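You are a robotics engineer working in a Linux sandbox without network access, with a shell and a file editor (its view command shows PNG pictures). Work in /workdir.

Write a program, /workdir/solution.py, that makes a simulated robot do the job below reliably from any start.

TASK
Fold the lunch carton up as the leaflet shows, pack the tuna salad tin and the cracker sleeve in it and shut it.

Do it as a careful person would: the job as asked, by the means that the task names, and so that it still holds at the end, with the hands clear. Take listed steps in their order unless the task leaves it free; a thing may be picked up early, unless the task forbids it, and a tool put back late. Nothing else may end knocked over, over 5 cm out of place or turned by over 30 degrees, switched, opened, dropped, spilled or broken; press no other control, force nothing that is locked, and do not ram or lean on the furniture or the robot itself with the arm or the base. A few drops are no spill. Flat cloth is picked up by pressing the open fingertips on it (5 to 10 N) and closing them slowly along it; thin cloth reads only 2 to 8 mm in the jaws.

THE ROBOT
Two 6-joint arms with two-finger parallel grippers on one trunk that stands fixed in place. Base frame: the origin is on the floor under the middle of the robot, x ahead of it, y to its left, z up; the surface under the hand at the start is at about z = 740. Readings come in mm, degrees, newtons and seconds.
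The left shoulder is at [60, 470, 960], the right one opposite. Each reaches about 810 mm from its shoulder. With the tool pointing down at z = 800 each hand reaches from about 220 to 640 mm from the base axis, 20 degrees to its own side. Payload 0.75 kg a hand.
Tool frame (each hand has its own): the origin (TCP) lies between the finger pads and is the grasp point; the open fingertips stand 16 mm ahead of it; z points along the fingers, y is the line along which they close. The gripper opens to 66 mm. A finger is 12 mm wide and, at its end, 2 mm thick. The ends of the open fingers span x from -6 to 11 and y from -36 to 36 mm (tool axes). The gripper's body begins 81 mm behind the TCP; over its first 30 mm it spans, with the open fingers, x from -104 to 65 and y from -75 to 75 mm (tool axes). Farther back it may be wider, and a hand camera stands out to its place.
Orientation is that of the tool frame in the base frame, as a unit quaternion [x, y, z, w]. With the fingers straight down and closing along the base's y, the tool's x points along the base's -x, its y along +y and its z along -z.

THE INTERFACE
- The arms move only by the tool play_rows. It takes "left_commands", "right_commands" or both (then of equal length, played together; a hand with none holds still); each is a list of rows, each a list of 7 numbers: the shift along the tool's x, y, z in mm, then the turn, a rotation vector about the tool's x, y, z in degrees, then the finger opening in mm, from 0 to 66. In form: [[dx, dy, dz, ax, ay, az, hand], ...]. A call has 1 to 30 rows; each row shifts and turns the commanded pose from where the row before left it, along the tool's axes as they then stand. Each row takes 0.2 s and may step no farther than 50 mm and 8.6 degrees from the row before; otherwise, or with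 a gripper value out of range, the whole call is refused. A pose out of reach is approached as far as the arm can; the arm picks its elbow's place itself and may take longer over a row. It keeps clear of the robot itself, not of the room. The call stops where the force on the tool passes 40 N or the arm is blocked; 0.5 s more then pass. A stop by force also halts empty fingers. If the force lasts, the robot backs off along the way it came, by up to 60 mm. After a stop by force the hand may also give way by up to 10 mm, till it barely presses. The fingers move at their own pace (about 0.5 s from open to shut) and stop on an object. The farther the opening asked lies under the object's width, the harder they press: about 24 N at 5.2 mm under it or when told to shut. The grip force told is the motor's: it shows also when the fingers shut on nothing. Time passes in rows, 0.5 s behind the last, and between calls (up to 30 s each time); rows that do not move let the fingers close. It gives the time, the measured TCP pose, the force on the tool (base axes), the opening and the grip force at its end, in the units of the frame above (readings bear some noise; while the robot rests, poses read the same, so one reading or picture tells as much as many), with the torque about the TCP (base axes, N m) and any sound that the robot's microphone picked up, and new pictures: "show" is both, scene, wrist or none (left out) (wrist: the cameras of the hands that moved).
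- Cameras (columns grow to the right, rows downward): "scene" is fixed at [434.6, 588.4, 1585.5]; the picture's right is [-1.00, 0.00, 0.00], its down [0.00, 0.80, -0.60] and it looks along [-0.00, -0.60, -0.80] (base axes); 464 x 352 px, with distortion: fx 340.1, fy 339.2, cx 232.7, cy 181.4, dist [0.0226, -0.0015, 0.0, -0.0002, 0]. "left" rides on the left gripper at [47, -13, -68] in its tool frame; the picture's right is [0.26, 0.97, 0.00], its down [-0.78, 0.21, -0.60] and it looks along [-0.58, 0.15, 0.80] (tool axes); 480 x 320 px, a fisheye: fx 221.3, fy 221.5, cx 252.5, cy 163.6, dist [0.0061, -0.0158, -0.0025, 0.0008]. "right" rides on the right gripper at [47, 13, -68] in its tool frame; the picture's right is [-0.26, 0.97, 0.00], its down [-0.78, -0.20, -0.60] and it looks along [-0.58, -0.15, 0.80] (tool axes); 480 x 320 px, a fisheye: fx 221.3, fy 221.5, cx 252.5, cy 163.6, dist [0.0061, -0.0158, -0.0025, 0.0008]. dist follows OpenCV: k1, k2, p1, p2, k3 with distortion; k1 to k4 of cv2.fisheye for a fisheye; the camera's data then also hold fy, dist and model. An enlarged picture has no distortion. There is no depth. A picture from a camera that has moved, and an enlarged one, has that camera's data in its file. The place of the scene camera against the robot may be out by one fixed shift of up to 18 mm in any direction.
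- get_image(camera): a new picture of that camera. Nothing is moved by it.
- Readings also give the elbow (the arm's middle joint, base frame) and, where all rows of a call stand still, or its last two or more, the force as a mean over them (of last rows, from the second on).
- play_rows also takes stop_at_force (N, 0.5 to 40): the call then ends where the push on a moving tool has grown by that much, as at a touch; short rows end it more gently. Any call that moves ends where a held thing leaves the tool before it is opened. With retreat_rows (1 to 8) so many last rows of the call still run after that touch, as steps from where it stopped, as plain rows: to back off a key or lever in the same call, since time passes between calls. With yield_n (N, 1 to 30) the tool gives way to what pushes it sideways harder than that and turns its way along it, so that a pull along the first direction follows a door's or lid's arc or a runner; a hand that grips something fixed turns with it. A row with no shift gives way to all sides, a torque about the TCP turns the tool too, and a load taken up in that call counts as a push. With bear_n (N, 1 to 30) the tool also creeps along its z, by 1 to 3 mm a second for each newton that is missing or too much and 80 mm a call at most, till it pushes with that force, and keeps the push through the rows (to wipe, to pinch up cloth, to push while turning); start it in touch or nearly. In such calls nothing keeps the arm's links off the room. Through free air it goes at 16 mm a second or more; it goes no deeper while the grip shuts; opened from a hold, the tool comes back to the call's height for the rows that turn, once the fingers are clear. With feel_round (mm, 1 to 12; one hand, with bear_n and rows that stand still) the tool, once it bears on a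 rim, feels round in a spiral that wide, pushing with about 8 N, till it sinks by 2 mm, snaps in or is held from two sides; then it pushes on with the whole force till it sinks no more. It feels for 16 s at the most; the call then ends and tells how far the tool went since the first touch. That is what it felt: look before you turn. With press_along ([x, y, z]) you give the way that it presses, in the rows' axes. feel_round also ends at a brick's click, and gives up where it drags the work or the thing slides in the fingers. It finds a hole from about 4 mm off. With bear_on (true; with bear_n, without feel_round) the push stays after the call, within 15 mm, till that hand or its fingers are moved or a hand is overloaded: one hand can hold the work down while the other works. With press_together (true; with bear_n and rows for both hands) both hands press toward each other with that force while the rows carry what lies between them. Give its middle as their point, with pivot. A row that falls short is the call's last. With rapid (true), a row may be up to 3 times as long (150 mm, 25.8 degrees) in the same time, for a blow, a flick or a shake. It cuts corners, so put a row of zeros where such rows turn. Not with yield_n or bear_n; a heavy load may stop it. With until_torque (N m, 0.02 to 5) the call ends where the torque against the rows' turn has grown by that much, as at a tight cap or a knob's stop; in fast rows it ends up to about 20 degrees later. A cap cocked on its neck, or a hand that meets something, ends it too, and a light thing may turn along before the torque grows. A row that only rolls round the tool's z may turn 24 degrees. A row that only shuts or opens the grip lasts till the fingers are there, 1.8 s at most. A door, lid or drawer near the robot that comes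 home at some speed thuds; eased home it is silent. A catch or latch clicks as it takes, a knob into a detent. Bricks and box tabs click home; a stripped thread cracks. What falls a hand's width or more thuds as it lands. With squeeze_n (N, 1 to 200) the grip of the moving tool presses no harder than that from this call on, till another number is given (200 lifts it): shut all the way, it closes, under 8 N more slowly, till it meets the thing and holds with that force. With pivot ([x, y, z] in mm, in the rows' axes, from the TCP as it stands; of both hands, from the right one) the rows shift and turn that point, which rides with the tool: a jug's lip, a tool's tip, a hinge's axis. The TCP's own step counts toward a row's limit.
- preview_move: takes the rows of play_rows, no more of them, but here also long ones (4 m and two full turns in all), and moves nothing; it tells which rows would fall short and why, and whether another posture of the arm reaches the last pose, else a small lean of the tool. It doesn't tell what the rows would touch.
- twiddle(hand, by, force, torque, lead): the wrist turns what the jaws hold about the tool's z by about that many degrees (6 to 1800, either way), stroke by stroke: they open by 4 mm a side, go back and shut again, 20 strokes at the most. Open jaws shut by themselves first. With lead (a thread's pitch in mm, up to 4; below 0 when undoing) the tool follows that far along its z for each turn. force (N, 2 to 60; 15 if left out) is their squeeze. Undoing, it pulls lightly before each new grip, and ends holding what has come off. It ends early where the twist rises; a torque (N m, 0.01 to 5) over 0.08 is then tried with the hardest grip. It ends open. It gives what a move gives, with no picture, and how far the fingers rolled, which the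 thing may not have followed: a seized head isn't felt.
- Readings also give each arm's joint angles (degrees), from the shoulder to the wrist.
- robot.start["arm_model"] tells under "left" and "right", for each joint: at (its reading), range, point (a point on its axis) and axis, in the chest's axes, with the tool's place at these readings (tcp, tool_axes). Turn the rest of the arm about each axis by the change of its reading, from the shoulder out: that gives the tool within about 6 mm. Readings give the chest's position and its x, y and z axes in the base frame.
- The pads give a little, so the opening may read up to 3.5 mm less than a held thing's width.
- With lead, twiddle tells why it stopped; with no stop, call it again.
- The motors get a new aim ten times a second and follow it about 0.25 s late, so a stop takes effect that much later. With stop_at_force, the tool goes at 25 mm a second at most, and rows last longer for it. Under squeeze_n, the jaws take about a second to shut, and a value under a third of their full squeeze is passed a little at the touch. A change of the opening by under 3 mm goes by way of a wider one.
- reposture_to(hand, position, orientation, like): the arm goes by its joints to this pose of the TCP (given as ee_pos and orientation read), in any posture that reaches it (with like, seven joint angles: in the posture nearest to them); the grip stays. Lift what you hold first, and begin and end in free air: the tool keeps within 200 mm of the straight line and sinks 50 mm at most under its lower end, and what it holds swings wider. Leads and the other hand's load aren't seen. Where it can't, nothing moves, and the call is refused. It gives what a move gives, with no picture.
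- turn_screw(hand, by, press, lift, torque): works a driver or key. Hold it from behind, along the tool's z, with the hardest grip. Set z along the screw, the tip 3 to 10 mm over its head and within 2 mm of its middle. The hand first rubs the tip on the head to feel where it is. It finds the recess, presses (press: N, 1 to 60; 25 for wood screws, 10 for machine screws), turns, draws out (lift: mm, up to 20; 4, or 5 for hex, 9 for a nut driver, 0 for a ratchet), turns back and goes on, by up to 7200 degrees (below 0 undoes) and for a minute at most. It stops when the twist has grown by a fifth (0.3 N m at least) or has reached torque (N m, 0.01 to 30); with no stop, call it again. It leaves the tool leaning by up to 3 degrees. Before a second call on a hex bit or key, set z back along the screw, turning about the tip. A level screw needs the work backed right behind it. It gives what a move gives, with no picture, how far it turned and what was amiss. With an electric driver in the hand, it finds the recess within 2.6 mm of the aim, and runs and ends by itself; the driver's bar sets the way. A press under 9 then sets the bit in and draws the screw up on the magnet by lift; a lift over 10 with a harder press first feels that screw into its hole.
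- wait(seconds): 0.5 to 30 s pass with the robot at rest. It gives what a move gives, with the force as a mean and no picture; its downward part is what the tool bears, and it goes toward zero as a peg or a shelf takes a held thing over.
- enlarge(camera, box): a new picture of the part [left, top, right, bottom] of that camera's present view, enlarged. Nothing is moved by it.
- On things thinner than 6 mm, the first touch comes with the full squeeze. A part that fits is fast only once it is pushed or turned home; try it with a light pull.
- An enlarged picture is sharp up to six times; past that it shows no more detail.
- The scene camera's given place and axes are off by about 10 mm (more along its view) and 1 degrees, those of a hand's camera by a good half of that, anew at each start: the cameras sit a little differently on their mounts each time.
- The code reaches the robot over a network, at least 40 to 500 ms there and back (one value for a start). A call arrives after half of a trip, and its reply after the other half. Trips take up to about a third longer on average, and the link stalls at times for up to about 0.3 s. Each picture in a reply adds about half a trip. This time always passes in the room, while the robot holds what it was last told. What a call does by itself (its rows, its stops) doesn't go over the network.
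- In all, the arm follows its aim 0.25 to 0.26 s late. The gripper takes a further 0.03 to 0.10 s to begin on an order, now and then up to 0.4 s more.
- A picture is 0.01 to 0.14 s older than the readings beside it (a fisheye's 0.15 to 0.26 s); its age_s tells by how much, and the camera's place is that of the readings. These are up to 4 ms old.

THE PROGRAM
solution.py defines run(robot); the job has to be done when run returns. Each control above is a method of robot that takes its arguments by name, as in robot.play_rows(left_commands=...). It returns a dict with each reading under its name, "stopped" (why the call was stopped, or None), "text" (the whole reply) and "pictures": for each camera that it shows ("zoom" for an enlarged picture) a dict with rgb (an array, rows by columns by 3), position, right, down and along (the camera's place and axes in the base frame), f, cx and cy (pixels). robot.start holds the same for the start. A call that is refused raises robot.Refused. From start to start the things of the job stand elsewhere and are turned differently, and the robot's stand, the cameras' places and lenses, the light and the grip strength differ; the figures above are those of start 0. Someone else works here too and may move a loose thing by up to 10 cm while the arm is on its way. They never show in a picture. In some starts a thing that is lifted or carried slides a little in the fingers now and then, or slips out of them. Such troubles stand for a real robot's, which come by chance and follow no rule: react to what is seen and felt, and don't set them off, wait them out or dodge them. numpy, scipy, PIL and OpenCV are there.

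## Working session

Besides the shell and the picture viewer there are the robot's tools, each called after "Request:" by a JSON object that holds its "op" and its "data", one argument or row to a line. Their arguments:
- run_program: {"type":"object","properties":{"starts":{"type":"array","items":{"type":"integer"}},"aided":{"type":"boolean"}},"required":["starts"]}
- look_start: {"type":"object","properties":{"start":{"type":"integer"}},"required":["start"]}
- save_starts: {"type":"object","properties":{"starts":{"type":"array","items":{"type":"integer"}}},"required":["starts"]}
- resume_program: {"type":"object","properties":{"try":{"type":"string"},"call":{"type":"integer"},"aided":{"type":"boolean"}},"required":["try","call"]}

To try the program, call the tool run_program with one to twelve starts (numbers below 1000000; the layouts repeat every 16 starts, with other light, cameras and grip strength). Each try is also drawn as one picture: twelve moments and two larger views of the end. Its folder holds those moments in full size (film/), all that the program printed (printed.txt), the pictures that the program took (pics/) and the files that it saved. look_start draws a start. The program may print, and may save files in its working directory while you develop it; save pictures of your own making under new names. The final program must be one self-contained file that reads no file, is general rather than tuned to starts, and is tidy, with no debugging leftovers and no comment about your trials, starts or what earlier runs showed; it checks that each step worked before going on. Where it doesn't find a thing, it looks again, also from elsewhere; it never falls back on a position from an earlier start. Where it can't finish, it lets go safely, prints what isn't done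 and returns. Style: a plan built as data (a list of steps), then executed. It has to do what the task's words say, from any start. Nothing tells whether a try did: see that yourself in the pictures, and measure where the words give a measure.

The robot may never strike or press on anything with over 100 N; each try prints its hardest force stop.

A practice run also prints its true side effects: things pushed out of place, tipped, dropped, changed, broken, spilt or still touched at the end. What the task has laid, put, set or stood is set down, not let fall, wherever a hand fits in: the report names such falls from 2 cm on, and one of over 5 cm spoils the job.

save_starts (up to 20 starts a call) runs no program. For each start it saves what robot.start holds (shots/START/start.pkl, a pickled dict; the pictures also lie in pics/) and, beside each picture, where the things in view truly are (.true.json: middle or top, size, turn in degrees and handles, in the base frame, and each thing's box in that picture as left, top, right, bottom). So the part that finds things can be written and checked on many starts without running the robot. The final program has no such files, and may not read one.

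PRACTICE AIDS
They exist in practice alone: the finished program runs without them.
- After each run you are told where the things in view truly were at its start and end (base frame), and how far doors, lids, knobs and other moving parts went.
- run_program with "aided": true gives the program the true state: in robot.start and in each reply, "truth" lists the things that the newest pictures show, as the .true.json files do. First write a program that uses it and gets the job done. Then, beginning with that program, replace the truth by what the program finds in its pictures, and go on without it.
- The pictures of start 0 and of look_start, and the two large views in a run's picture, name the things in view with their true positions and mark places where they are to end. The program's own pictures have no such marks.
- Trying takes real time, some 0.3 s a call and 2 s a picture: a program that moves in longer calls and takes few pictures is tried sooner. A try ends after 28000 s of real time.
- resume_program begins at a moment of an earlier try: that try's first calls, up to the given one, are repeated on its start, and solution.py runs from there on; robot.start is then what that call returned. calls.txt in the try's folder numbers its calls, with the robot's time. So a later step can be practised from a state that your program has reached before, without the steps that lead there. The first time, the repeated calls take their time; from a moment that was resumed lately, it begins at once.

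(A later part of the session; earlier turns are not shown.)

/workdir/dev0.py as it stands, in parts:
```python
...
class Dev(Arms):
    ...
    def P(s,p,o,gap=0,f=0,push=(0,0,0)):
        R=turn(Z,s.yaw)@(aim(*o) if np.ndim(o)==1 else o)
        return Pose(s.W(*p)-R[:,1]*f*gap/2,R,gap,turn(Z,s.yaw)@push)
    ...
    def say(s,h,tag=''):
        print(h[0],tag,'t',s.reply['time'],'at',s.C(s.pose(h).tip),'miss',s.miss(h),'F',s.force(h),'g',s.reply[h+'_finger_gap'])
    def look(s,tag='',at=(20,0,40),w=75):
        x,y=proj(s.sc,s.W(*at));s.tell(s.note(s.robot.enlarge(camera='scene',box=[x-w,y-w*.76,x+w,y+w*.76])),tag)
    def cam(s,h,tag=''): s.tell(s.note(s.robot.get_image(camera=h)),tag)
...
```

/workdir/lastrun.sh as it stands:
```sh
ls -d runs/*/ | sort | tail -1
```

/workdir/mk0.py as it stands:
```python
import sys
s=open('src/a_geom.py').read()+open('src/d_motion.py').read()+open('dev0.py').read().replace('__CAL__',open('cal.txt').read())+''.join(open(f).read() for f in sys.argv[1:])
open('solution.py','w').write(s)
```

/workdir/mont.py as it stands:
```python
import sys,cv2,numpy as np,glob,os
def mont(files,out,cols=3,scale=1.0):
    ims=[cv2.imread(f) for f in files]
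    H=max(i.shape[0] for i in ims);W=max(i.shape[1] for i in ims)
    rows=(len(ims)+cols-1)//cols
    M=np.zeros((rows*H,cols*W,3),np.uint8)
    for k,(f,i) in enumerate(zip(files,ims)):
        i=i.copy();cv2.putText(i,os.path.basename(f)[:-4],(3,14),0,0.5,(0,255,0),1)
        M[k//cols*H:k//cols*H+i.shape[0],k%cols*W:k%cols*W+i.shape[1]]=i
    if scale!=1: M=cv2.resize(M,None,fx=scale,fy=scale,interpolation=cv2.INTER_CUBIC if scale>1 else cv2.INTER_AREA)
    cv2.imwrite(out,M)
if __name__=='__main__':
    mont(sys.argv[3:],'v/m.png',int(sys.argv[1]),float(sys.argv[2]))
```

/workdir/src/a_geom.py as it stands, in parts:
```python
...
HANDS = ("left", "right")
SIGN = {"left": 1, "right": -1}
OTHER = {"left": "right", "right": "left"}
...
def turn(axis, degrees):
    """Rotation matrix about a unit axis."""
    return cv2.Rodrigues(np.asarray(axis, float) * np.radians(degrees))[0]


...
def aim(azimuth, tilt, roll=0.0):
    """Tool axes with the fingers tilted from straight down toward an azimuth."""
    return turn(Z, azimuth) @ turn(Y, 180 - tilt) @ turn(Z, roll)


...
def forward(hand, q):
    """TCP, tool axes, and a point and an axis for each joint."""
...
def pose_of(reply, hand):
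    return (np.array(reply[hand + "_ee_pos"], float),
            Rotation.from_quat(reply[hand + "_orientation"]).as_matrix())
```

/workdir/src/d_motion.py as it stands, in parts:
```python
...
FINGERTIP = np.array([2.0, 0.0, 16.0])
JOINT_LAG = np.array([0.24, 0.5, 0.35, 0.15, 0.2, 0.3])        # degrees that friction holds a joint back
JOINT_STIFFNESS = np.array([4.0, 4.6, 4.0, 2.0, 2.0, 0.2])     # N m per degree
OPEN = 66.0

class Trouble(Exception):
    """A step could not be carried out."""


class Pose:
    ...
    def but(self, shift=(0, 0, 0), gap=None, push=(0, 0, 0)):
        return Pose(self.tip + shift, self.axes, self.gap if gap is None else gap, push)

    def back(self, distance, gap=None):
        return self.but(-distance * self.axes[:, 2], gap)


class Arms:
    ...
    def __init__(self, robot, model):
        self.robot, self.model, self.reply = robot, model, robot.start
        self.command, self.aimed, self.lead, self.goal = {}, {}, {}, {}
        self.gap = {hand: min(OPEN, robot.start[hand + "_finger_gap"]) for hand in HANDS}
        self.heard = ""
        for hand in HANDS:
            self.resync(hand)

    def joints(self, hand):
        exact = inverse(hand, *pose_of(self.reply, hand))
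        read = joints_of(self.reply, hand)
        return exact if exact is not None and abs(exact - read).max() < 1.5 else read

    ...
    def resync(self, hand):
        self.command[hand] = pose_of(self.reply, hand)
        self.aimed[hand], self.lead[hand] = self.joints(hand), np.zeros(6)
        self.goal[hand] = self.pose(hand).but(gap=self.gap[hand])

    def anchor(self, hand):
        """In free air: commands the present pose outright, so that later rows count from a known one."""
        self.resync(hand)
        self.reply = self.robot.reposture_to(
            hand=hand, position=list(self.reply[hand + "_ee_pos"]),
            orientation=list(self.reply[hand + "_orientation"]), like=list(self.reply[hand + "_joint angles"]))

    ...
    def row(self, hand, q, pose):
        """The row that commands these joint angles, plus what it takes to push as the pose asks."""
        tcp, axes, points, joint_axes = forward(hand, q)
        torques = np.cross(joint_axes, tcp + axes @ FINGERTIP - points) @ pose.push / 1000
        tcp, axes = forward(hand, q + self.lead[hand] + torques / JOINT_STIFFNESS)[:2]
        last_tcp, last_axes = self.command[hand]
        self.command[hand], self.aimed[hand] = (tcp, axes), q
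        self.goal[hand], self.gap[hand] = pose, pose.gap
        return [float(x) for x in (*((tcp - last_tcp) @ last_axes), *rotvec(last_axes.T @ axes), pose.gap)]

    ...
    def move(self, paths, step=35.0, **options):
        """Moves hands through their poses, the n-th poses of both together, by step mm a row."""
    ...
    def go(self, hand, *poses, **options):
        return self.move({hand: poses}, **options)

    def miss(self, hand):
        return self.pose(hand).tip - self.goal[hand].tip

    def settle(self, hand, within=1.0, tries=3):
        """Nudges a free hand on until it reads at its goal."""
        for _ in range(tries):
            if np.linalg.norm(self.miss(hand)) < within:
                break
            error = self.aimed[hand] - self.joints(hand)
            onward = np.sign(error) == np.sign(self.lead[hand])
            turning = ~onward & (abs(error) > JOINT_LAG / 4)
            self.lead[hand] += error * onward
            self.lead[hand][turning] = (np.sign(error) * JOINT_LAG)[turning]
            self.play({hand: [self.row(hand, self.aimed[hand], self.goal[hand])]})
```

```bash
cd /workdir && cat > t7.py <<'E'
exec(open('src/a_geom.py').read())
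import pickle
np.set_printoptions(precision=2,suppress=True,linewidth=200)
LAG=np.array([0.24, 0.5, 0.35, 0.15, 0.2, 0.3])
def torques(h,q):
    tcp,tool,pts,ax=forward(h,q)
    ms=[(0.8,(pts[1]*.3+pts[2]*.7),2),(0.7,(pts[2]+pts[3])/2,3),(0.6,pts[3]+tool[:,2]*75-tool[:,0]*12,6)]
    return np.array([sum(np.cross(p-pts[j],[0,0,-9.81*m])@ax[j]/1000 for m,p,k in ms if j<k) for j in range(6)])
AA=[];YY=[]
for st in (0,1):
  D=pickle.load(open(f'runs/016_start{st}/sag.pkl','rb'))
  for hh in HANDS:
    d=[x for x in D if x[0]==hh]
    E=np.array([x[3]-x[1]-x[2] for x in d]);S=np.array([x[2]/LAG for x in d]);T=np.array([torques(hh,x[3]) for x in d])
    print(st,hh,len(d))
    for j in range(6):
        M=np.c_[T[:,j],-S[:,j]];x=np.linalg.lstsq(M,E[:,j],rcond=None)[0];M2=np.c_[M,np.ones(len(M))];x2=np.linalg.lstsq(M2,E[:,j],rcond=None)[0]
        print('  ',j,x,(E[:,j]-M@x).std().round(2),x2,(E[:,j]-M2@x2).std().round(2),T[:,j].mean().round(2),T[:,j].std().round(2))
    for x,e,s,t in zip(d,E,S,T):
        tcp,tool,pts,ax=forward(hh,x[3]);J=np.cross(ax,tcp-pts).T*np.pi/180
        AA.append(np.c_[(J*t)[:,1:5],-(J*s)[:,:5]]);YY.append(J@e)
AA=np.array(AA);YY=np.array(YY);w=np.ones(len(AA))
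for i in range(5):
    x=np.linalg.lstsq((AA*w[:,None,None]).reshape(-1,9),(YY*w[:,None]).ravel(),rcond=None)[0];r=YY-AA@x;w=1/np.sqrt(1+(r**2).sum(1)/4)
print(x,np.median(abs(r),0)*1.48,r.std(0),r.mean(0))
E
python3 t7.py
```

```text
0 left 36
   0 [0.   0.22] 0.14 [ 0.    0.22 -0.03] 0.14 0.0 0.0
   1 [0.14 0.6 ] 0.25 [ 0.21  0.65 -0.38] 0.24 5.61 1.31
   2 [0.29 0.45] 0.26 [0.22 0.46 0.15] 0.26 2.24 0.41
   3 [1.82 0.26] 0.35 [ 1.9   0.26 -0.01] 0.35 0.12 0.05
   4 [0.91 0.17] 0.22 [ 0.92  0.18 -0.04] 0.22 0.0 0.14
   5 [-7.72  0.37] 0.41 [-4.27  0.36 -0.11] 0.4 0.02 0.02
0 right 36
   0 [0.   0.29] 0.15 [ 0.    0.29 -0.04] 0.15 0.0 0.0
   1 [0.18 0.71] 0.2 [ 0.18  0.71 -0.02] 0.2 5.49 1.4
   2 [0.19 0.52] 0.3 [ 0.22  0.51 -0.05] 0.3 2.24 0.41
   3 [1.94 0.37] 0.34 [ 1.04  0.4  -0.14] 0.34 -0.13 0.07
   4 [0.66 0.16] 0.29 [0.68 0.13 0.09] 0.29 -0.01 0.15
   5 [-2.46  0.47] 0.35 [2.56 0.46 0.18] 0.33 -0.01 0.02
1 left 36
   0 [0.   0.29] 0.12 [ 0.    0.3  -0.04] 0.12 0.0 0.0
   1 [0.15 0.63] 0.25 [ 0.21  0.67 -0.37] 0.24 5.61 1.31
   2 [0.3  0.46] 0.2 [0.26 0.47 0.07] 0.2 2.24 0.41
   3 [1.24 0.26] 0.33 [ 1.36  0.25 -0.02] 0.33 0.12 0.05
   4 [0.3  0.16] 0.16 [ 0.3   0.17 -0.03] 0.16 0.0 0.15
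   5 [-7.05  0.41] 0.29 [-7.13  0.41  0.  ] 0.29 0.02 0.02
1 right 36
   0 [0.   0.25] 0.14 [ 0.    0.25 -0.02] 0.14 0.0 0.0
   1 [0.18 0.68] 0.18 [ 0.21  0.7  -0.17] 0.18 5.48 1.4
   2 [0.17 0.45] 0.22 [0.05 0.47 0.29] 0.22 2.24 0.41
   3 [1.43 0.16] 0.35 [2.11 0.13 0.1 ] 0.35 -0.13 0.07
   4 [1.07 0.13] 0.25 [1.11 0.09 0.13] 0.25 -0.01 0.15
   5 [-0.87  0.42] 0.37 [0.16 0.42 0.04] 0.37 -0.01 0.02
[0.17 0.25 0.91 0.42 0.25 0.65 0.41 0.15 0.02] [1.09 0.71 1.13] [1.08 0.8  1.15] [-0.19 -0.05  0.19]
```

```bash
cd /workdir && python3 - <<'E'
s=open('src/d_motion.py').read()
s=s.replace('''JOINT_LAG = np.array([0.24, 0.5, 0.35, 0.15, 0.2, 0.3])        # degrees that friction holds a joint back
''','''JOINT_LAG = np.array([0.25, 0.65, 0.41, 0.18, 0.05, 0.4])      # degrees that friction holds a joint back
JOINT_SAG = np.array([0.0, 0.17, 0.25, 0.9, 0.45, 0.0])        # degrees per N m of the arm's own weight
''')
s=s.replace('''class Trouble(''','''def sag(hand, q):
    """How far the joints droop under the arm's weight."""
    _, axes, points, joint_axes = forward(hand, q)
    torques = np.cross(joint_axes, points[3] + 47 * axes[:, 2] - points) @ (-9.3 * Z)
    torques[1] += np.cross(joint_axes[1], points[2] - points[1]) @ (-8.9 * Z)
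    return JOINT_SAG * torques / 1000


class Trouble(''')
s=s.replace('''        self.command[hand] = pose_of(self.reply, hand)
        self.aimed[hand], self.lead[hand] = self.joints(hand), np.zeros(6)
''','''        q = self.joints(hand)
        self.command[hand] = forward(hand, q - sag(hand, q))[:2]
        self.aimed[hand], self.lead[hand] = q, np.zeros(6)
''')
s=s.replace('''        self.resync(hand)
        self.reply = self.robot.reposture_to(''','''        self.resync(hand)
        self.command[hand] = pose_of(self.reply, hand)
        self.reply = self.robot.reposture_to(''')
s=s.replace("q + self.lead[hand] + torques","q + self.lead[hand] - sag(hand, q) + torques")
s=s.replace('''        self.heard = ""
        for hand in HANDS:
            self.resync(hand)''','''        self.heard = ""
        for hand in HANDS:
            self.anchor(hand)''')
s=s.replace("(abs(error) > JOINT_LAG / 4)","(abs(error) > 0.12)")
open('src/d_motion.py','w').write(s)
E
cat > s1.py <<'E'
def wallp(a,h,e,th,r,v,tt,gap,f=0,push=(0,0,0),off=0,lean=47):
    """e=-1 front,+1 back; f=1: outer finger at the point"""
    s=SIGN[h];t=np.radians(th);rad=np.array([e*np.cos(t),0,np.sin(t)]);nrm=np.array([-e*np.sin(t),0,np.cos(t)])
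    R=turn(Y,e*(90-tt))@aim(-90*s,lean,0)
    return a.P(np.array([e*48.9,v*s,1.45])+r*rad+off*nrm,R,gap,f*e*s,push)
def rad(e,th): return np.array([e*np.cos(np.radians(th)),0,np.sin(np.radians(th))])
def hold(a,h,p,o,gap=66,F=14):
    q=a.P((*p,5),o,gap);a.go(h,q.but((0,0,40)),q.but((0,0,6)));a.go(h,q,q.but(push=(0,0,-F)),step=4);a.say(h,'hold')
def scoop(a,h,e,v,r,N=7):
    p=wallp(a,h,e,0,r+6,v,80,60,1).but((0,0,2.5))
    a.go(h,p.but((0,0,50)),p.but((0,0,8)));a.settle(h);a.go(h,p,p.but(push=(0,0,-5)),step=3);a.say(h,'touch')
    dz=a.miss(h)[2]+2.5
    a.go(h,wallp(a,h,e,0,r,v,80,60,1).but((0,0,dz),push=(0,0,-2)),step=2);a.say(h,'edge')
    Rz=turn(Z,a.yaw)
    def at(th,down=0): return wallp(a,h,e,th,r,v,80,60,1).but((0,0,dz),push=-N*Rz@rad(e,th)-down*Z)
    a.go(h,at(0,2));a.say(h,'push')
    for ths in ((5,10,20),(30,40,50),(60,70,80)):
        a.go(h,*[at(t) for t in ths],step=4);a.say(h,ths[-1]);a.cam(h)
    a.go(h,a.goal[h].but((0,0,25)));a.cam(h,'rel')
def crease(a,h,e,th):
    p=wallp(a,h,e,70,42,72,75,66)
    a.go(h,p.back(60),p);a.go(h,p.but(gap=0));a.say(h,'grip');a.cam(h)
    o=OTHER[h];a.go(o,a.goal[o].but((0,0,15)),a.goal[o].back(130),a.P((0,-SIGN[h]*220,150),(90*SIGN[h],30,0),66))
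    a.go(h,*[wallp(a,h,e,t,42,72,t,0) for t in np.linspace(80,th,7)],step=10);a.say(h,'over');a.cam(h);a.look()
    a.go(h,*[wallp(a,h,e,t,42,72,t,0) for t in np.linspace(th,90,5)],step=10)
def release(a,h):
    a.go(h,a.goal[h].but(gap=50));a.go(h,a.goal[h].back(70));a.cam(h,'rel');a.look()
E
cat > e.py <<'E'
def run(robot):
    a=Dev(robot);P=a.P
    a.move({'left':[P((-60,180,120),(-90,45,0),60)],'right':[P((0,-40,120),(90,35,0),66)]})
    hold(a,'right',(15,35),(90,40,0),40)
    scoop(a,'left',-1,58,62.2)
    crease(a,'left',-1,135);release(a,'left')
    a.move({'left':[P((60,180,120),(-90,45,0),60)],'right':[P((0,-40,120),(90,35,0),20)]})
    hold(a,'right',(0,55),(90,45,0),20)
    scoop(a,'left',1,92,60)
    crease(a,'left',1,135);release(a,'left')
E
python3 mk0.py s1.py e.py
```

```text
(no output)
```

Request:
{"op": "run_program", "data": {
  "starts": [0],
  "aided": true
}}

```text
start 0: the program ran to its end; ended at 107 s after 66 calls; force stops 0; side effects: none; picture: runs/017_start0/film.png
truly, at the start (base frame, mm): lunch carton middle [382.0, -1.0, 741.0], turned -92.0 degrees; tuna salad tin middle [433.0, 342.0, 749.0], turned -69.0 degrees; lunch carton inside top [386.0, -1.0, 743.0], turned -92.0 degrees; cracker sleeve middle [360.0, -313.0, 749.0], turned -81.0 degrees; lunch carton left front ear middle [306.0, 102.0, 741.0], turned to -0.0 degrees (shut 90.0, open 0.0); lunch carton left outer wall middle [386.0, 114.0, 741.0], turned to -0.0 degrees (shut 90.0, open 0.0); lunch carton left wall top middle [387.0, 148.0, 741.0], turned to -0.0 degrees (shut 90.0, open 0.0); lunch carton left inner wall middle [388.0, 182.0, 741.0], turned to -0.0 degrees (shut 90.0, open 0.0); lunch carton right wall top middle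 [377.0, -151.0, 741.0], turned to -0.0 degrees (shut 90.0, open 0.0); lunch carton right front ear middle [300.0, -100.0, 741.0], turned to -0.0 degrees (shut 90.0, open 0.0); lunch carton right inner wall middle [376.0, -185.0, 741.0], turned to -0.0 degrees (shut 90.0, open 0.0); lunch carton right outer wall middle [378.0, -116.0, 741.0], turned to -0.0 degrees (shut 90.0, open 0.0); lunch carton front wall middle [302.0, 1.0, 741.0], turned to 0.0 degrees (shut 90.0, open 0.0); lunch carton left back ear middle [464.0, 97.0, 741.0], turned to 0.0 degrees (shut 90.0, open 0.0); lunch carton right back ear middle [458.0, -105.0, 741.0], turned to 0.0 degrees (shut 90.0, open 0.0); lunch carton back wall middle [463.0, -4.0, 741.0], turned to -0.0 degrees (shut 90.0, open 0.0)
truly, at the end (base frame, mm): lunch carton middle [378.0, -1.0, 741.0], turned -89.0 degrees; tuna salad tin middle [433.0, 342.0, 749.0], turned -69.0 degrees; lunch carton inside top [382.0, -1.0, 743.0], turned -89.0 degrees; cracker sleeve middle [360.0, -313.0, 749.0], turned -81.0 degrees; lunch carton left back ear middle [454.0, 102.0, 742.0], turned to 0.0 degrees (shut 90.0, open 0.0); lunch carton left wall top middle [374.0, 149.0, 742.0], turned to -0.0 degrees (shut 90.0, open 0.0); lunch carton left outer wall middle [375.0, 114.0, 742.0], turned to 0.0 degrees (shut 90.0, open 0.0); lunch carton left inner wall middle [374.0, 183.0, 742.0], turned to -0.0 degrees (shut 90.0, open 0.0); lunch carton left lid wing middle [535.0, 97.0, 742.0], turned to -0.0 degrees (shut 90.0, open 0.0); lunch carton left front ear middle [297.0, 99.0, 742.0], turned to 0.1 degrees (shut 90.0, open 0.0); lunch carton back wall middle [458.0, 1.0, 741.0], turned to -0.0 degrees (shut 90.0, open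 0.0); lunch carton right inner wall middle [382.0, -185.0, 742.0], turned to -0.0 degrees (shut 90.0, open 0.0); lunch carton right wall top middle [381.0, -151.0, 742.0], turned to -0.0 degrees (shut 90.0, open 0.0); lunch carton lid middle [537.0, 2.0, 742.0], turned to 0.3 degrees (shut 90.0, open 0.0); lunch carton right outer wall middle [380.0, -116.0, 742.0], turned to 0.1 degrees (shut 90.0, open 0.0); lunch carton front wall middle [297.0, -3.0, 742.0], turned to 0.5 degrees (shut 90.0, open 0.0)
truly, parts that move: lunch carton left front ear turns from 90 (shut) to 0 (open) degrees: -0 at the start, -0 to 0.1 on the way, 0.1 at the end; lunch carton left outer wall turns from 90 (shut) to 0 (open) degrees: -0 at the start, -0 to 0.1 on the way, 0 at the end; lunch carton left wall top turns from 90 (shut) to 0 (open) degrees: -0 at the start, -0 to -0 on the way, -0 at the end; lunch carton left inner wall turns from 90 (shut) to 0 (open) degrees: -0 at the start, -0 to -0 on the way, -0 at the end; lunch carton right wall top turns from 90 (shut) to 0 (open) degrees: -0 at the start, -0 to -0 on the way, -0 at the end; lunch carton right front ear turns from 90 (shut) to 0 (open) degrees: -0 at the start, -0 to -0 on the way, -0 at the end; lunch carton right inner wall turns from 90 (shut) to 0 (open) degrees: -0 at the start, -0 to -0 on the way, -0 at the end; lunch carton right outer wall turns from 90 (shut) to 0 (open) degrees: -0 at the start, -0 to 0.4 on the way, 0.1 at the end
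r hold t 10.3 at [17.6 36.9  5.4] miss [2.6 1.8 0.4] F [-0.3 -1.2 15.5] g 40.0
l touch t 16.9 at [-88.   57.5   9.2] miss [-0.4 -0.5 -0. ] F [-5.   8.9 14. ] g 60.1
l edge t 18.4 at [-87.6  57.1   8.7] miss [-6.1 -0.7 -0.4] F [-6.4  8.5 10.5] g 60.5
l push t 19.2 at [-82.   57.3   8.8] miss [-0.5 -0.7 -0.3] F [-5.7  3.9  5. ] g 60.6
l 20 t 21.3 at [-72.8  62.6  27.6] miss [ 5.2  4.4 -2.8] F [-1.1  0.8 -4.2] g 60.0
  LOOK  [382.   -1.3] -2.0 0 
l 50 t 24.0 at [-56.   62.6  51.3] miss [ 3.5  4.4 -5.5] F [-0.6  0.2 -4.5] g 60.0
  LOOK  [382.   -1.3] -2.0 0 
l 80 t 26.7 at [-31.8  62.5  60.8] miss [-1.5  4.6 -9.6] F [-4.9  3.5  1.9] g 60.0
  LOOK  [382.   -1.2] -2.0 0 
  LOOK rel [382.   -1.2] -2.0 0 
l grip t 31.3 at [-66.9  73.5  38.9] miss [-3.6  1.6 -2. ] F [-2.7  3.1  2.8] g 0.0
  LOOK  [382.   -1.2] -2.0 0 
l over t 38.7 at [-18.5  72.6  30.3] miss [ 0.7  0.6 -0.8] F [-6.6  3.5  2.8] g 0.0
  LOOK  [381.   -2.8] -2.0 0 
  LOOK  [381.   -2.8] -2.0 0 
  LOOK rel [381.   -2.8] -2.0 0 
  LOOK  [381.   -2.8] -2.0 0 
r hold t 50.5 at [-1.1 56.4  5.9] miss [-1.   1.4  0.9] F [-3.2 -6.4 16.4] g 20.5
l touch t 56.4 at [86.9 90.7 10. ] miss [ 1.5 -1.4  0.8] F [-3.9  1.9  6.9] g 59.5
l edge t 57.8 at [81.8 93.  10.1] miss [2.5 0.9 0.1] F [ 7.  -2.9 -2.4] g 59.9
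l push t 58.7 at [80.1 93.4 10.2] miss [0.8 1.4 0.2] F [11.7 -4.8 -1.9] g 61.0
l 20 t 60.8 at [75.4 97.  21.2] miss [-0.2  5.  -9.3] F [11.3 -4.3 -6.6] g 60.8
  LOOK  [379.8  -0.7] -0.4 0 B=8 lbe=9
l 50 t 63.6 at [47.5 94.4 44.1] miss [-10.4   2.4 -11.9] F [ 7.6 -3.4 -3.8] g 59.8
  LOOK  [378.2   1. ] 1.1 0 
l 80 t 66.5 at [24.3 95.7 57.9] miss [ -5.5   3.6 -11.2] F [ 6.  -3.3 -4.1] g 59.8
  LOOK  [378.2   1. ] 1.1 0 
  LOOK rel [378.2   1. ] 1.1 0 
l grip t 70.5 at [64.8 69.5 43. ] miss [ 1.6 -2.5  2. ] F [-4.2  2.5  2.6] g 0.0
  LOOK  [378.2   1. ] 1.1 0 
l over t 88.8 at [18.6 72.3 30.1] miss [-0.6  0.3 -1.1] F [ 1.5 -0.4  2.5] g 0.0
  LOOK  [377.8  -1. ] 1.1 0 
  LOOK  [377.8  -1. ] 1.1 0 
  LOOK rel [377.8  -1. ] 1.1 0 
  LOOK  [377.8  -1. ] 1.1 0
```

```bash
cd /workdir && cat > e.py <<'E'
def run(robot):
    a=Dev(robot);P=a.P;h='left';e=-1;r=62.2;v=50
    a.move({'left':[P((-60,180,120),(-90,45,0),60)],'right':[P((0,-40,120),(90,35,0),66)]})
    hold(a,'right',(15,15),(90,47,0),40,22)
    for lean,tt,N in ((47,80,14),(15,80,14),(0,80,14),(0,65,14),(0,80,10),(47,70,14),(47,80,18)):
        W=lambda th,rr: wallp(a,h,e,th,rr,v,tt,66,1,lean=lean)
        z0=6*np.sin(np.radians(lean))-1.5
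        p=W(0,r+5).but((0,0,z0));print(lean,tt,N)
        a.go(h,p.but((0,0,30)),p.but((0,0,8)));a.settle(h);a.go(h,p,step=3);a.say(h,'near');a.go(h,p.but(push=(0,0,-6)),step=3);a.say(h,'touch')
        dz=a.miss(h)[2]+z0;Rz=turn(Z,a.yaw)
        def at(th,down=0): return W(th,r).but((0,0,dz),push=-N*Rz@rad(e,th)-down*Z)
        a.go(h,at(0,2),step=2);a.say(h,'push')
        if N==14 and tt==80: robot.enlarge(camera=h,box=[90,90,210,210])
        for th in (4,15): a.go(h,at(th),step=2);a.say(h,th)
        a.cam(h)
        a.go(h,W(15,r+15))
E
python3 mk0.py s1.py e.py
```

```text
(no output)
```

Request:
{"op": "run_program", "data": {
  "starts": [0],
  "aided": true
}}

```text
start 0: the program crashed; ended at 73 s after 60 calls; force stops 0; side effects: lunch carton is still touched; picture: runs/018_start0/film.png
truly, at the start (base frame, mm): lunch carton middle [382.0, -1.0, 741.0], turned -92.0 degrees; tuna salad tin middle [433.0, 342.0, 749.0], turned -69.0 degrees; lunch carton inside top [386.0, -1.0, 743.0], turned -92.0 degrees; cracker sleeve middle [360.0, -313.0, 749.0], turned -81.0 degrees; lunch carton left front ear middle [306.0, 102.0, 741.0], turned to -0.0 degrees (shut 90.0, open 0.0); lunch carton left outer wall middle [386.0, 114.0, 741.0], turned to -0.0 degrees (shut 90.0, open 0.0); lunch carton left wall top middle [387.0, 148.0, 741.0], turned to -0.0 degrees (shut 90.0, open 0.0); lunch carton left inner wall middle [388.0, 182.0, 741.0], turned to -0.0 degrees (shut 90.0, open 0.0); lunch carton right wall top middle [377.0, -151.0, 741.0], turned to -0.0 degrees (shut 90.0, open 0.0); lunch carton right front ear middle [300.0, -100.0, 741.0], turned to -0.0 degrees (shut 90.0, open 0.0); lunch carton right inner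 wall middle [376.0, -185.0, 741.0], turned to -0.0 degrees (shut 90.0, open 0.0); lunch carton right outer wall middle [378.0, -116.0, 741.0], turned to -0.0 degrees (shut 90.0, open 0.0); lunch carton front wall middle [302.0, 1.0, 741.0], turned to 0.0 degrees (shut 90.0, open 0.0); lunch carton left back ear middle [464.0, 97.0, 741.0], turned to 0.0 degrees (shut 90.0, open 0.0); lunch carton right back ear middle [458.0, -105.0, 741.0], turned to 0.0 degrees (shut 90.0, open 0.0); lunch carton back wall middle [463.0, -4.0, 741.0], turned to -0.0 degrees (shut 90.0, open 0.0)
truly, at the end (base frame, mm): lunch carton middle [384.0, -2.0, 741.0], turned -92.0 degrees; tuna salad tin middle [433.0, 342.0, 749.0], turned -69.0 degrees; lunch carton inside top [388.0, -2.0, 743.0], turned -92.0 degrees; cracker sleeve middle [360.0, -313.0, 749.0], turned -81.0 degrees; lunch carton front wall middle [304.0, 2.0, 742.0], turned to 0.7 degrees (shut 90.0, open 0.0); lunch carton left front ear middle [310.0, 103.0, 742.0], turned to 0.1 degrees (shut 90.0, open 0.0); lunch carton back wall middle [465.0, -5.0, 742.0], turned to 0.1 degrees (shut 90.0, open 0.0); lunch carton left outer wall middle [389.0, 113.0, 742.0], turned to 0.0 degrees (shut 90.0, open 0.0); lunch carton left back ear middle [468.0, 96.0, 742.0], turned to 0.1 degrees (shut 90.0, open 0.0); lunch carton right outer wall middle [380.0, -116.0, 742.0], turned to 0.5 degrees (shut 90.0, open 0.0); lunch carton right back ear middle [459.0, -106.0, 742.0], turned to 0.0 degrees (shut 90.0, open 0.0); lunch carton right front ear middle [301.0, -100.0, 742.0], turned to 0.0 degrees (shut 90.0, open 0.0); lunch carton left wall top middle [391.0, 148.0, 742.0], turned to -0.0 degrees (shut 90.0,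 open 0.0); lunch carton lid middle [544.0, -8.0, 742.0], turned to -0.0 degrees (shut 90.0, open 0.0); lunch carton right wall top middle [378.0, -151.0, 742.0], turned to -0.0 degrees (shut 90.0, open 0.0); lunch carton left inner wall middle [392.0, 182.0, 742.0], turned to -0.0 degrees (shut 90.0, open 0.0)
truly, parts that move: lunch carton left front ear turns from 90 (shut) to 0 (open) degrees: -0 at the start, -0 to 0.1 on the way, 0.1 at the end; lunch carton left outer wall turns from 90 (shut) to 0 (open) degrees: -0 at the start, -0 to -0 on the way, 0 at the end; lunch carton left wall top turns from 90 (shut) to 0 (open) degrees: -0 at the start, -0 to -0 on the way, -0 at the end; lunch carton left inner wall turns from 90 (shut) to 0 (open) degrees: -0 at the start, -0 to -0 on the way, -0 at the end; lunch carton right wall top turns from 90 (shut) to 0 (open) degrees: -0 at the start, -0 to -0 on the way, -0 at the end; lunch carton right front ear turns from 90 (shut) to 0 (open) degrees: -0 at the start, -0 to -0 on the way, 0 at the end; lunch carton right inner wall turns from 90 (shut) to 0 (open) degrees: -0 at the start, -0 to -0 on the way, -0 at the end; lunch carton right outer wall turns from 90 (shut) to 0 (open) degrees: -0 at the start, -0 to 0.5 on the way, 0.5 at the end
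 [ 1.3  1.  -3.1] F [-5.   0.3 -5.2] g 66.0
l 15 t 49.9 at [-64.4  52.   20.2] miss [12.1  1.6 -0.2] F [ 1.1  0.  -3.9] g 66.0
  LOOK  [384.   -1.7] -2.0 0 
0 65 14
l near t 55.0 at [-85.9  51.5  13.9] miss [0.4 1.4 0. ] F [0.3 0.8 1.9] g 66.0
  TEXT ["left hand out of reach, approached as far as the arm can: row 1 (row 1: the arm would meet the robot's body; short by 7.0 mm and 1.0 degrees)"]
l touch t 55.8 at [-85.6  50.7  13.3] miss [0. 0. 0.] F [-0.2 -0.5  2.5] g 66.0
l push t 57.1 at [-83.3  50.2  13.1] miss [-2.1  0.3 -0.7] F [-8.4  7.   9.9] g 66.0
l 4 t 58.3 at [-80.6  51.3  14.2] miss [ 0.5  1.3 -4. ] F [-3.8 -0.3 -4.4] g 66.0
l 15 t 60.2 at [-66.7  58.9  24.7] miss [12.7  8.5 -5.3] F [ 0.7 -1.6 -3.8] g 66.0
  LOOK  [384.   -1.7] -2.0 0 F=1
0 80 10
l near t 66.8 at [-85.1  54.1   4.2] miss [-1.3  4.2 -1.5] F [-0.6  1.   9.6] g 65.9
l touch t 67.6 at [-85.3  54.1   4.1] miss [-1.5  4.2 -1.6] F [-1.8  3.9 16.2] g 65.6
l push t 68.9 at [-84.5  52.9   4. ] miss [-5.8  3.1 -0.1] F [-12.8  15.5  16.4] g 66.0
l 4 t 70.2 at [-77.4  52.3   5.3] miss [ 1.1  2.3 -3.1] F [-2.4 -1.8 -3.2] g 66.0
l 15 t 72.0 at [-75.9  53.7  11.2] miss [ 0.8  3.6 -9. ] F [-0.2 -0.2 -5.4] g 66.0
  LOOK  [384.2  -1.8] -2.4 0 F=1
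47 70 14
Traceback (most recent call last):
  File "solution.py", line 317, in run
    a.go(h,p.but((0,0,30)),p.but((0,0,8)));a.settle(h);a.go(h,p,step=3);a.say(h,'near');a.go(h,p.but(push=(0,0,-6)),step=3);a.say(h,'touch')
    ~~~~^^^^^^^^^^^^^^^^^^^^^^^^^^^^^^^^^^
  File "solution.py", line 216, in go
    return self.move({hand: poses}, **options)
           ~~~~~~~~~^^^^^^^^^^^^^^^^^^^^^^^^^^
  File "solution.py", line 210, in move
    count = max(self.row_count(hand, end, step) for hand, end in ends.items())
  File "solution.py", line 210, in <genexpr>
    count = max(self.row_count(hand, end, step) for hand, end in ends.items())
                ~~~~~~~~~~~~~~^^^^^^^^^^^^^^^^^
  File "solution.py", line 173, in row_count
    swing = abs(self.solve(hand, end) - self.aimed[hand]).max()
                ~~~~~~~~~~^^^^^^^^^^^
  File "solution.py", line 159, in solve
    raise Trouble(f"the {hand} hand can't reach {pose.tip.round()} {q}")
<run_path>.Trouble: the left hand can't reach [301.  52. 786.] [ -53.9   28.2  126.3 -141.1   25.7 -175.1]
```

```bash
cd /workdir && d=$(./lastrun.sh); head -24 $d/printed.txt | cut -c1-150; python3 mont.py 3 0.9 $(ls $d/pics/*zoom.png) $(ls $d/pics/*left.png | sed -n 2,4p)
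```

```text
r hold t 11.1 at [16.3 15.9  6. ] miss [1.4 0.8 1. ] F [-2.3 -2.2 23.3] g 40.0
47 80 14
l near t 17.5 at [-82.9  51.3   9.7] miss [ 0.8  1.3 -0.4] F [-4.5  6.1  6.7] g 66.0
l touch t 18.3 at [-82.5  51.1   9.4] miss [ 1.1  1.1 -0.7] F [-3.7  5.2 10.3] g 65.9
l push t 19.8 at [-78.4  50.    9.5] miss [0.2 0.  0.1] F [-10.1   6.9   5.2] g 66.0
l 4 t 21.3 at [-78.4  50.1  10. ] miss [ 0.   0.1 -3.7] F [-3.3 -2.  -5.6] g 66.0
l 15 t 23.1 at [-77.8  50.   19.9] miss [-1.3  0.1 -5.5] F [-2.9 -3.8 -8.2] g 66.0
  LOOK  [382.8  -1.3] -1.7 0 F=10
15 80 14
l near t 33.0 at [-83.9  49.    7.2] miss [-0.4 -1.  -0.1] F [-2.7  4.5  2.9] g 66.0
l touch t 33.9 at [-84.   49.4   6.1] miss [-0.4 -0.6 -1.1] F [-2.2  5.3  8.8] g 65.6
l push t 35.1 at [-77.6  48.4   6.4] miss [ 1.  -1.6  0.2] F [-9.2  7.4  3.3] g 66.0
l 4 t 36.6 at [-77.6  48.2   7.5] miss [ 0.8 -1.8 -3. ] F [-5.7  0.2 -5.5] g 66.0
l 15 t 38.5 at [-77.   48.1  17. ] miss [-0.6 -1.9 -5.2] F [-3.6 -3.1 -7. ] g 66.0
  LOOK  [383.   -1.3] -2.0 0 F=10
0 80 14
l near t 44.4 at [-84.3  50.7   6.2] miss [-0.7  0.7  0.5] F [0.3 0.1 1.7] g 66.0
l touch t 45.3 at [-85.2  51.9   4.3] miss [-1.5  2.  -1.3] F [-1.1  2.8  9. ] g 65.9
l push t 46.5 at [-77.3  51.1   4.5] miss [1.4 1.  0.1] F [-11.3  11.    5.4] g 66.0
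l 4 t 48.0 at [-77.2  51.    5.6] miss [ 1.3  1.  -3.1] F [-5.   0.3 -5.2] g 66.0
l 15 t 49.9 at [-64.4  52.   20.2] miss [12.1  1.6 -0.2] F [ 1.1  0.  -3.9] g 66.0
  LOOK  [384.   -1.7] -2.0 0 
0 65 14
l near t 55.0 at [-85.9  51.5  13.9] miss [0.4 1.4 0. ] F [0.3 0.8 1.9] g 66.0
```

View /workdir/v/m.png

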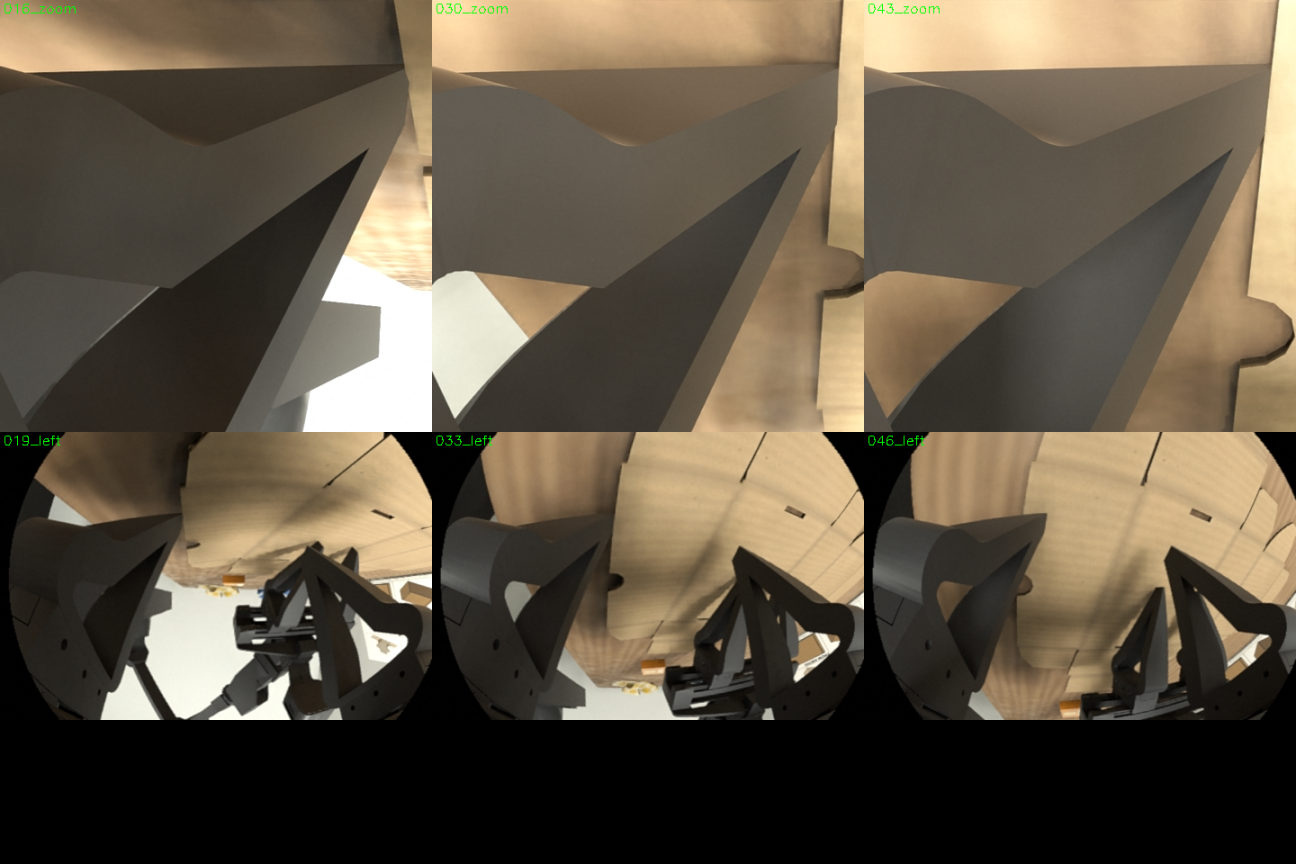

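```bash
cd /workdir && sed -i 's/np.array(\[4.0, 4.6, 4.0, 2.0, 2.0, 0.2\]) /np.array([1.7, 4.6, 4.1, 1.6, 1.7, 0.18])/' src/d_motion.py && python3 - <<'E'
s=open('s1.py').read()
i=s.index('def scoop');j=s.index('def crease')
s=s[:i]+'''def scoop(a,h,e,v,r,N=12,lean=47):
    W=lambda th,rr: wallp(a,h,e,th,rr,v,82,66,1,lean=lean)
    z0=7*np.sin(np.radians(lean))-1
    p=W(0,r+4).but((0,0,z0));o=OTHER[h];H=a.goal[o]
    a.go(h,p.but((0,0,40)),p.but((0,0,8)));a.settle(h);a.go(h,p,p.but(push=(0,0,-5)),step=3);a.say(h,'touch')
    dz=a.miss(h)[2]+z0;Rz=turn(Z,a.yaw)
    def at(th,down=0): return W(th,r).but((0,0,dz),push=-N*Rz@rad(e,th)-down*Z)
    def both(ps,step): a.move({h:ps,o:[H.but(push=H.push-p.push*[1,1,0]) for p in ps]},step=step)
    both([at(0,1)],2);a.say(h,'push')
    for ths in ((5,10,20),(30,40,50),(60,70,80,90)):
        both([at(t) for t in ths],4);a.say(h,ths[-1]);a.cam(h)
    a.move({h:[a.goal[h].but((0,0,25))],o:[H]});a.cam(h,'rel')
'''+s[j:]
open('s1.py','w').write(s)
E
cat > e.py <<'E'
def run(robot):
    a=Dev(robot);P=a.P
    a.move({'left':[P((-60,180,120),(-90,45,0),66)],'right':[P((0,-40,120),(90,35,0),40)]})
    hold(a,'right',(15,35),(90,42,0),40,22)
    scoop(a,'left',-1,45,62.2,lean=30)
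    crease(a,'left',-1,135);release(a,'left')
    a.move({'left':[P((60,180,120),(-90,45,0),66)],'right':[P((0,-40,120),(90,35,0),20)]})
    hold(a,'right',(0,65),(90,45,0),20,22)
    scoop(a,'left',1,92,60)
    crease(a,'left',1,135);release(a,'left')
E
python3 mk0.py s1.py e.py
```

```text
(no output)
```

Request:
{"op": "run_program", "data": {
  "starts": [0],
  "aided": true
}}

```text
start 0: the program crashed; ended at 90 s after 56 calls; force stops 0; side effects: none; picture: runs/019_start0/film.png
truly, at the start (base frame, mm): lunch carton middle [382.0, -1.0, 741.0], turned -92.0 degrees; tuna salad tin middle [433.0, 342.0, 749.0], turned -69.0 degrees; lunch carton inside top [386.0, -1.0, 743.0], turned -92.0 degrees; cracker sleeve middle [360.0, -313.0, 749.0], turned -81.0 degrees; lunch carton left front ear middle [306.0, 102.0, 741.0], turned to -0.0 degrees (shut 90.0, open 0.0); lunch carton left outer wall middle [386.0, 114.0, 741.0], turned to -0.0 degrees (shut 90.0, open 0.0); lunch carton left wall top middle [387.0, 148.0, 741.0], turned to -0.0 degrees (shut 90.0, open 0.0); lunch carton left inner wall middle [388.0, 182.0, 741.0], turned to -0.0 degrees (shut 90.0, open 0.0); lunch carton right wall top middle [377.0, -151.0, 741.0], turned to -0.0 degrees (shut 90.0, open 0.0); lunch carton right front ear middle [300.0, -100.0, 741.0], turned to -0.0 degrees (shut 90.0, open 0.0); lunch carton right inner wall middle [376.0, -185.0, 741.0], turned to -0.0 degrees (shut 90.0, open 0.0); lunch carton right outer wall middle [378.0, -116.0, 741.0], turned to -0.0 degrees (shut 90.0, open 0.0); lunch carton front wall middle [302.0, 1.0, 741.0], turned to 0.0 degrees (shut 90.0, open 0.0); lunch carton left back ear middle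 [464.0, 97.0, 741.0], turned to 0.0 degrees (shut 90.0, open 0.0); lunch carton right back ear middle [458.0, -105.0, 741.0], turned to 0.0 degrees (shut 90.0, open 0.0); lunch carton back wall middle [463.0, -4.0, 741.0], turned to -0.0 degrees (shut 90.0, open 0.0)
truly, at the end (base frame, mm): lunch carton middle [384.0, -4.0, 749.0], turned -87.0 degrees; tuna salad tin middle [433.0, 342.0, 749.0], turned -69.0 degrees; lunch carton inside top [388.0, -4.0, 750.0], turned -87.0 degrees; cracker sleeve middle [360.0, -313.0, 749.0], turned -81.0 degrees; lunch carton left outer wall middle [377.0, 111.0, 749.0], turned to 0.0 degrees (shut 90.0, open 0.0); lunch carton left wall top middle [375.0, 146.0, 749.0], turned to -0.0 degrees (shut 90.0, open 0.0); lunch carton left back ear middle [456.0, 102.0, 742.0], turned to -0.3 degrees (shut 90.0, open 0.0); lunch carton left front ear middle [300.0, 93.0, 763.0], turned to 0.1 degrees (shut 90.0, open 0.0); lunch carton left inner wall middle [373.0, 180.0, 749.0], turned to -0.0 degrees (shut 90.0, open 0.0); lunch carton back wall middle [464.0, 1.0, 742.0], turned to 9.7 degrees (shut 90.0, open 0.0); lunch carton front wall middle [305.0, -9.0, 763.0], turned to 3.0 degrees (shut 90.0, open 0.0); lunch carton left lid wing middle [537.0, 100.0, 742.0], turned to 0.1 degrees (shut 90.0, open 0.0); lunch carton right inner wall middle [395.0, -187.0, 750.0], turned to -0.1 degrees (shut 90.0, open 0.0); lunch carton lid middle [543.0, 6.0, 742.0], turned to -1.1 degrees (shut 90.0, open 0.0); lunch carton right wall top middle [393.0, -153.0, 750.0], turned to -0.2 degrees (shut 90.0, open 0.0); lunch carton right outer wall middle [391.0, -119.0, 749.0], turned to 0.3 degrees (shut 90.0, open 0.0)
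truly, parts that move: lunch carton left front ear turns from 90 (shut) to 0 (open) degrees: -0 at the start, -0 to 0.1 on the way, 0.1 at the end; lunch carton left outer wall turns from 90 (shut) to 0 (open) degrees: -0 at the start, -0 to 0.1 on the way, 0 at the end; lunch carton left wall top turns from 90 (shut) to 0 (open) degrees: -0 at the start, -0 to -0 on the way, -0 at the end; lunch carton left inner wall turns from 90 (shut) to 0 (open) degrees: -0 at the start, -0 to -0 on the way, -0 at the end; lunch carton right wall top turns from 90 (shut) to 0 (open) degrees: -0 at the start, -0.2 to -0 on the way, -0.2 at the end; lunch carton right front ear turns from 90 (shut) to 0 (open) degrees: -0 at the start, -0 to -0 on the way, 0 at the end; lunch carton right inner wall turns from 90 (shut) to 0 (open) degrees: -0 at the start, -0.1 to -0 on the way, -0.1 at the end; lunch carton right outer wall turns from 90 (shut) to 0 (open) degrees: -0 at the start, -0 to 0.8 on the way, 0.3 at the end
[ 2.   0.2 -0.3] F [-6.7  3.3  3.5] g 0.0
  LOOK  [380.2  -3.7] -1.7 0 F=3
  LOOK  [380.2  -3.7] -1.7 0 F=3
  LOOK rel [380.2  -3.7] -1.7 0 F=3
  LOOK  [380.2  -3.7] -1.7 0 F=3
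r hold t 52.1 at [-0.6 66.9  5.5] miss [-0.6  1.9  0.5] F [-3.9 -6.6 26.2] g 20.4
l touch t 57.3 at [81.6 92.4  9.1] miss [ 1.4  0.4 -1. ] F [-5.8  3.4  8.1] g 65.3
l push t 58.6 at [77.8 92.6  9.4] miss [1.6 0.5 0.3] F [18.2 -3.7 -4.7] g 66.0
l 20 t 60.7 at [74.7 95.9 25.2] miss [ 2.3  3.8 -4.5] F [17.7 -4.5 -5.5] g 66.0
  LOOK  [382.2  -2. ] -0.2 0 B=12 F=3 lbe=10 row=1
l 50 t 63.5 at [59.9 97.6 49.4] miss [ 5.2  5.6 -5.7] F [14.2 -3.   0. ] g 66.0
  LOOK  [385.2  -0.8] 3.1 0 B=38 F=3 lbe=15 row=1
l 90 t 67.0 at [10.5 98.2 52. ] miss [ -6.    5.9 -17.1] F [ 6.8 -3.  -3.6] g 65.9
  LOOK  [385.2  -0.8] 3.1 0 B=9 F=3 L=-1 row=1
  LOOK rel [385.2  -0.8] 3.1 0 B=9 F=3 L=-1 row=1
l grip t 71.0 at [61.3 70.3 40.2] miss [-1.9 -1.8 -0.7] F [-4.7  2.   1.8] g 0.0
  LOOK  [385.2  -1. ] 3.2 0 B=9 F=3 L=-1 row=1
l over t 89.1 at [18.3 72.2 29.8] miss [-0.9  0.1 -1.3] F [1.7 0.1 1.7] g 0.0
  LOOK  [384.  -4.] 3.4 9 B=10 F=3 L=-1
  LOOK  [384.  -4.] 3.4 9 B=10 F=3 L=-1
Traceback (most recent call last):
  File "solution.py", line 319, in run
    crease(a,'left',1,135);release(a,'left')
    ~~~~~~^^^^^^^^^^^^^^^^
  File "solution.py", line 307, in crease
    a.go(h,*[wallp(a,h,e,t,42,72,t,0) for t in np.linspace(th,90,5)],step=10)
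    ~~~~^^^^^^^^^^^^^^^^^^^^^^^^^^^^^^^^^^^^^^^^^^^^^^^^^^^^^^^^^^^^^^^^^^^^^
  File "solution.py", line 216, in go
    return self.move({hand: poses}, **options)
           ~~~~~~~~~^^^^^^^^^^^^^^^^^^^^^^^^^^
  File "solution.py", line 210, in move
    count = max(self.row_count(hand, end, step) for hand, end in ends.items())
  File "solution.py", line 210, in <genexpr>
    count = max(self.row_count(hand, end, step) for hand, end in ends.items())
                ~~~~~~~~~~~~~~^^^^^^^^^^^^^^^^^
  File "solution.py", line 173, in row_count
    swing = abs(self.solve(hand, end) - self.aimed[hand]).max()
                ~~~~~~~~~~^^^^^^^^^^^
  File "solution.py", line 159, in solve
    raise Trouble(f"the {hand} hand can't reach {pose.tip.round()} {q}")
<run_path>.Trouble: the left hand can't reach [412.  70. 780.] [ -41.7   34.5  114.1 -126.5   23.8  175.9]
```

```bash
cd /workdir && d=$(./lastrun.sh); head -13 $d/printed.txt | cut -c1-150; python3 mont.py 3 0.9 $(ls $d/pics/*left.png | sed -n '2,4p;9,11p')
```

```text
r hold t 10.5 at [16.3 37.4  5.4] miss [1.4 2.4 0.4] F [-0.2 -1.8 22.9] g 40.0
l touch t 17.5 at [-85.1  45.8   6.2] miss [-2.7  0.9 -2.3] F [-1.6  3.9  8.8] g 65.9
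l push t 18.8 at [-77.6  45.1   7. ] miss [0.8 0.  0.8] F [-15.1  10.2   9.9] g 66.1
l 20 t 20.9 at [-76.8  45.8  20.2] miss [-2.1  0.8 -7.3] F [-8.1 -2.5 -7. ] g 66.0
  LOOK  [382.7  -1. ] -1.9 0 F=13
l 50 t 23.6 at [-42.6  56.6  45.5] miss [13.9 11.2 -8.4] F [-1.  -1.1 -3.4] g 66.0
  LOOK  [382.2  -1. ] -1.9 0 F=3
l 90 t 26.9 at [-23.6  53.9  48.8] miss [ -7.1   9.1 -19.7] F [-4.5  4.2  2.5] g 66.0
  LOOK  [382.2  -1. ] -1.9 0 F=3
  LOOK rel [382.  -1.] -2.1 0 F=3
l grip t 33.3 at [-62.4  71.6  40.8] miss [ 0.8 -0.4 -0.1] F [-3.3  2.   2.4] g 0.0
  LOOK  [382.  -1.] -2.1 0 F=3
l over t 40.7 at [-17.2  72.3  30.8] miss [ 2.   0.2 -0.3] F [-6.7  3.3  3.5] g 0.0
```

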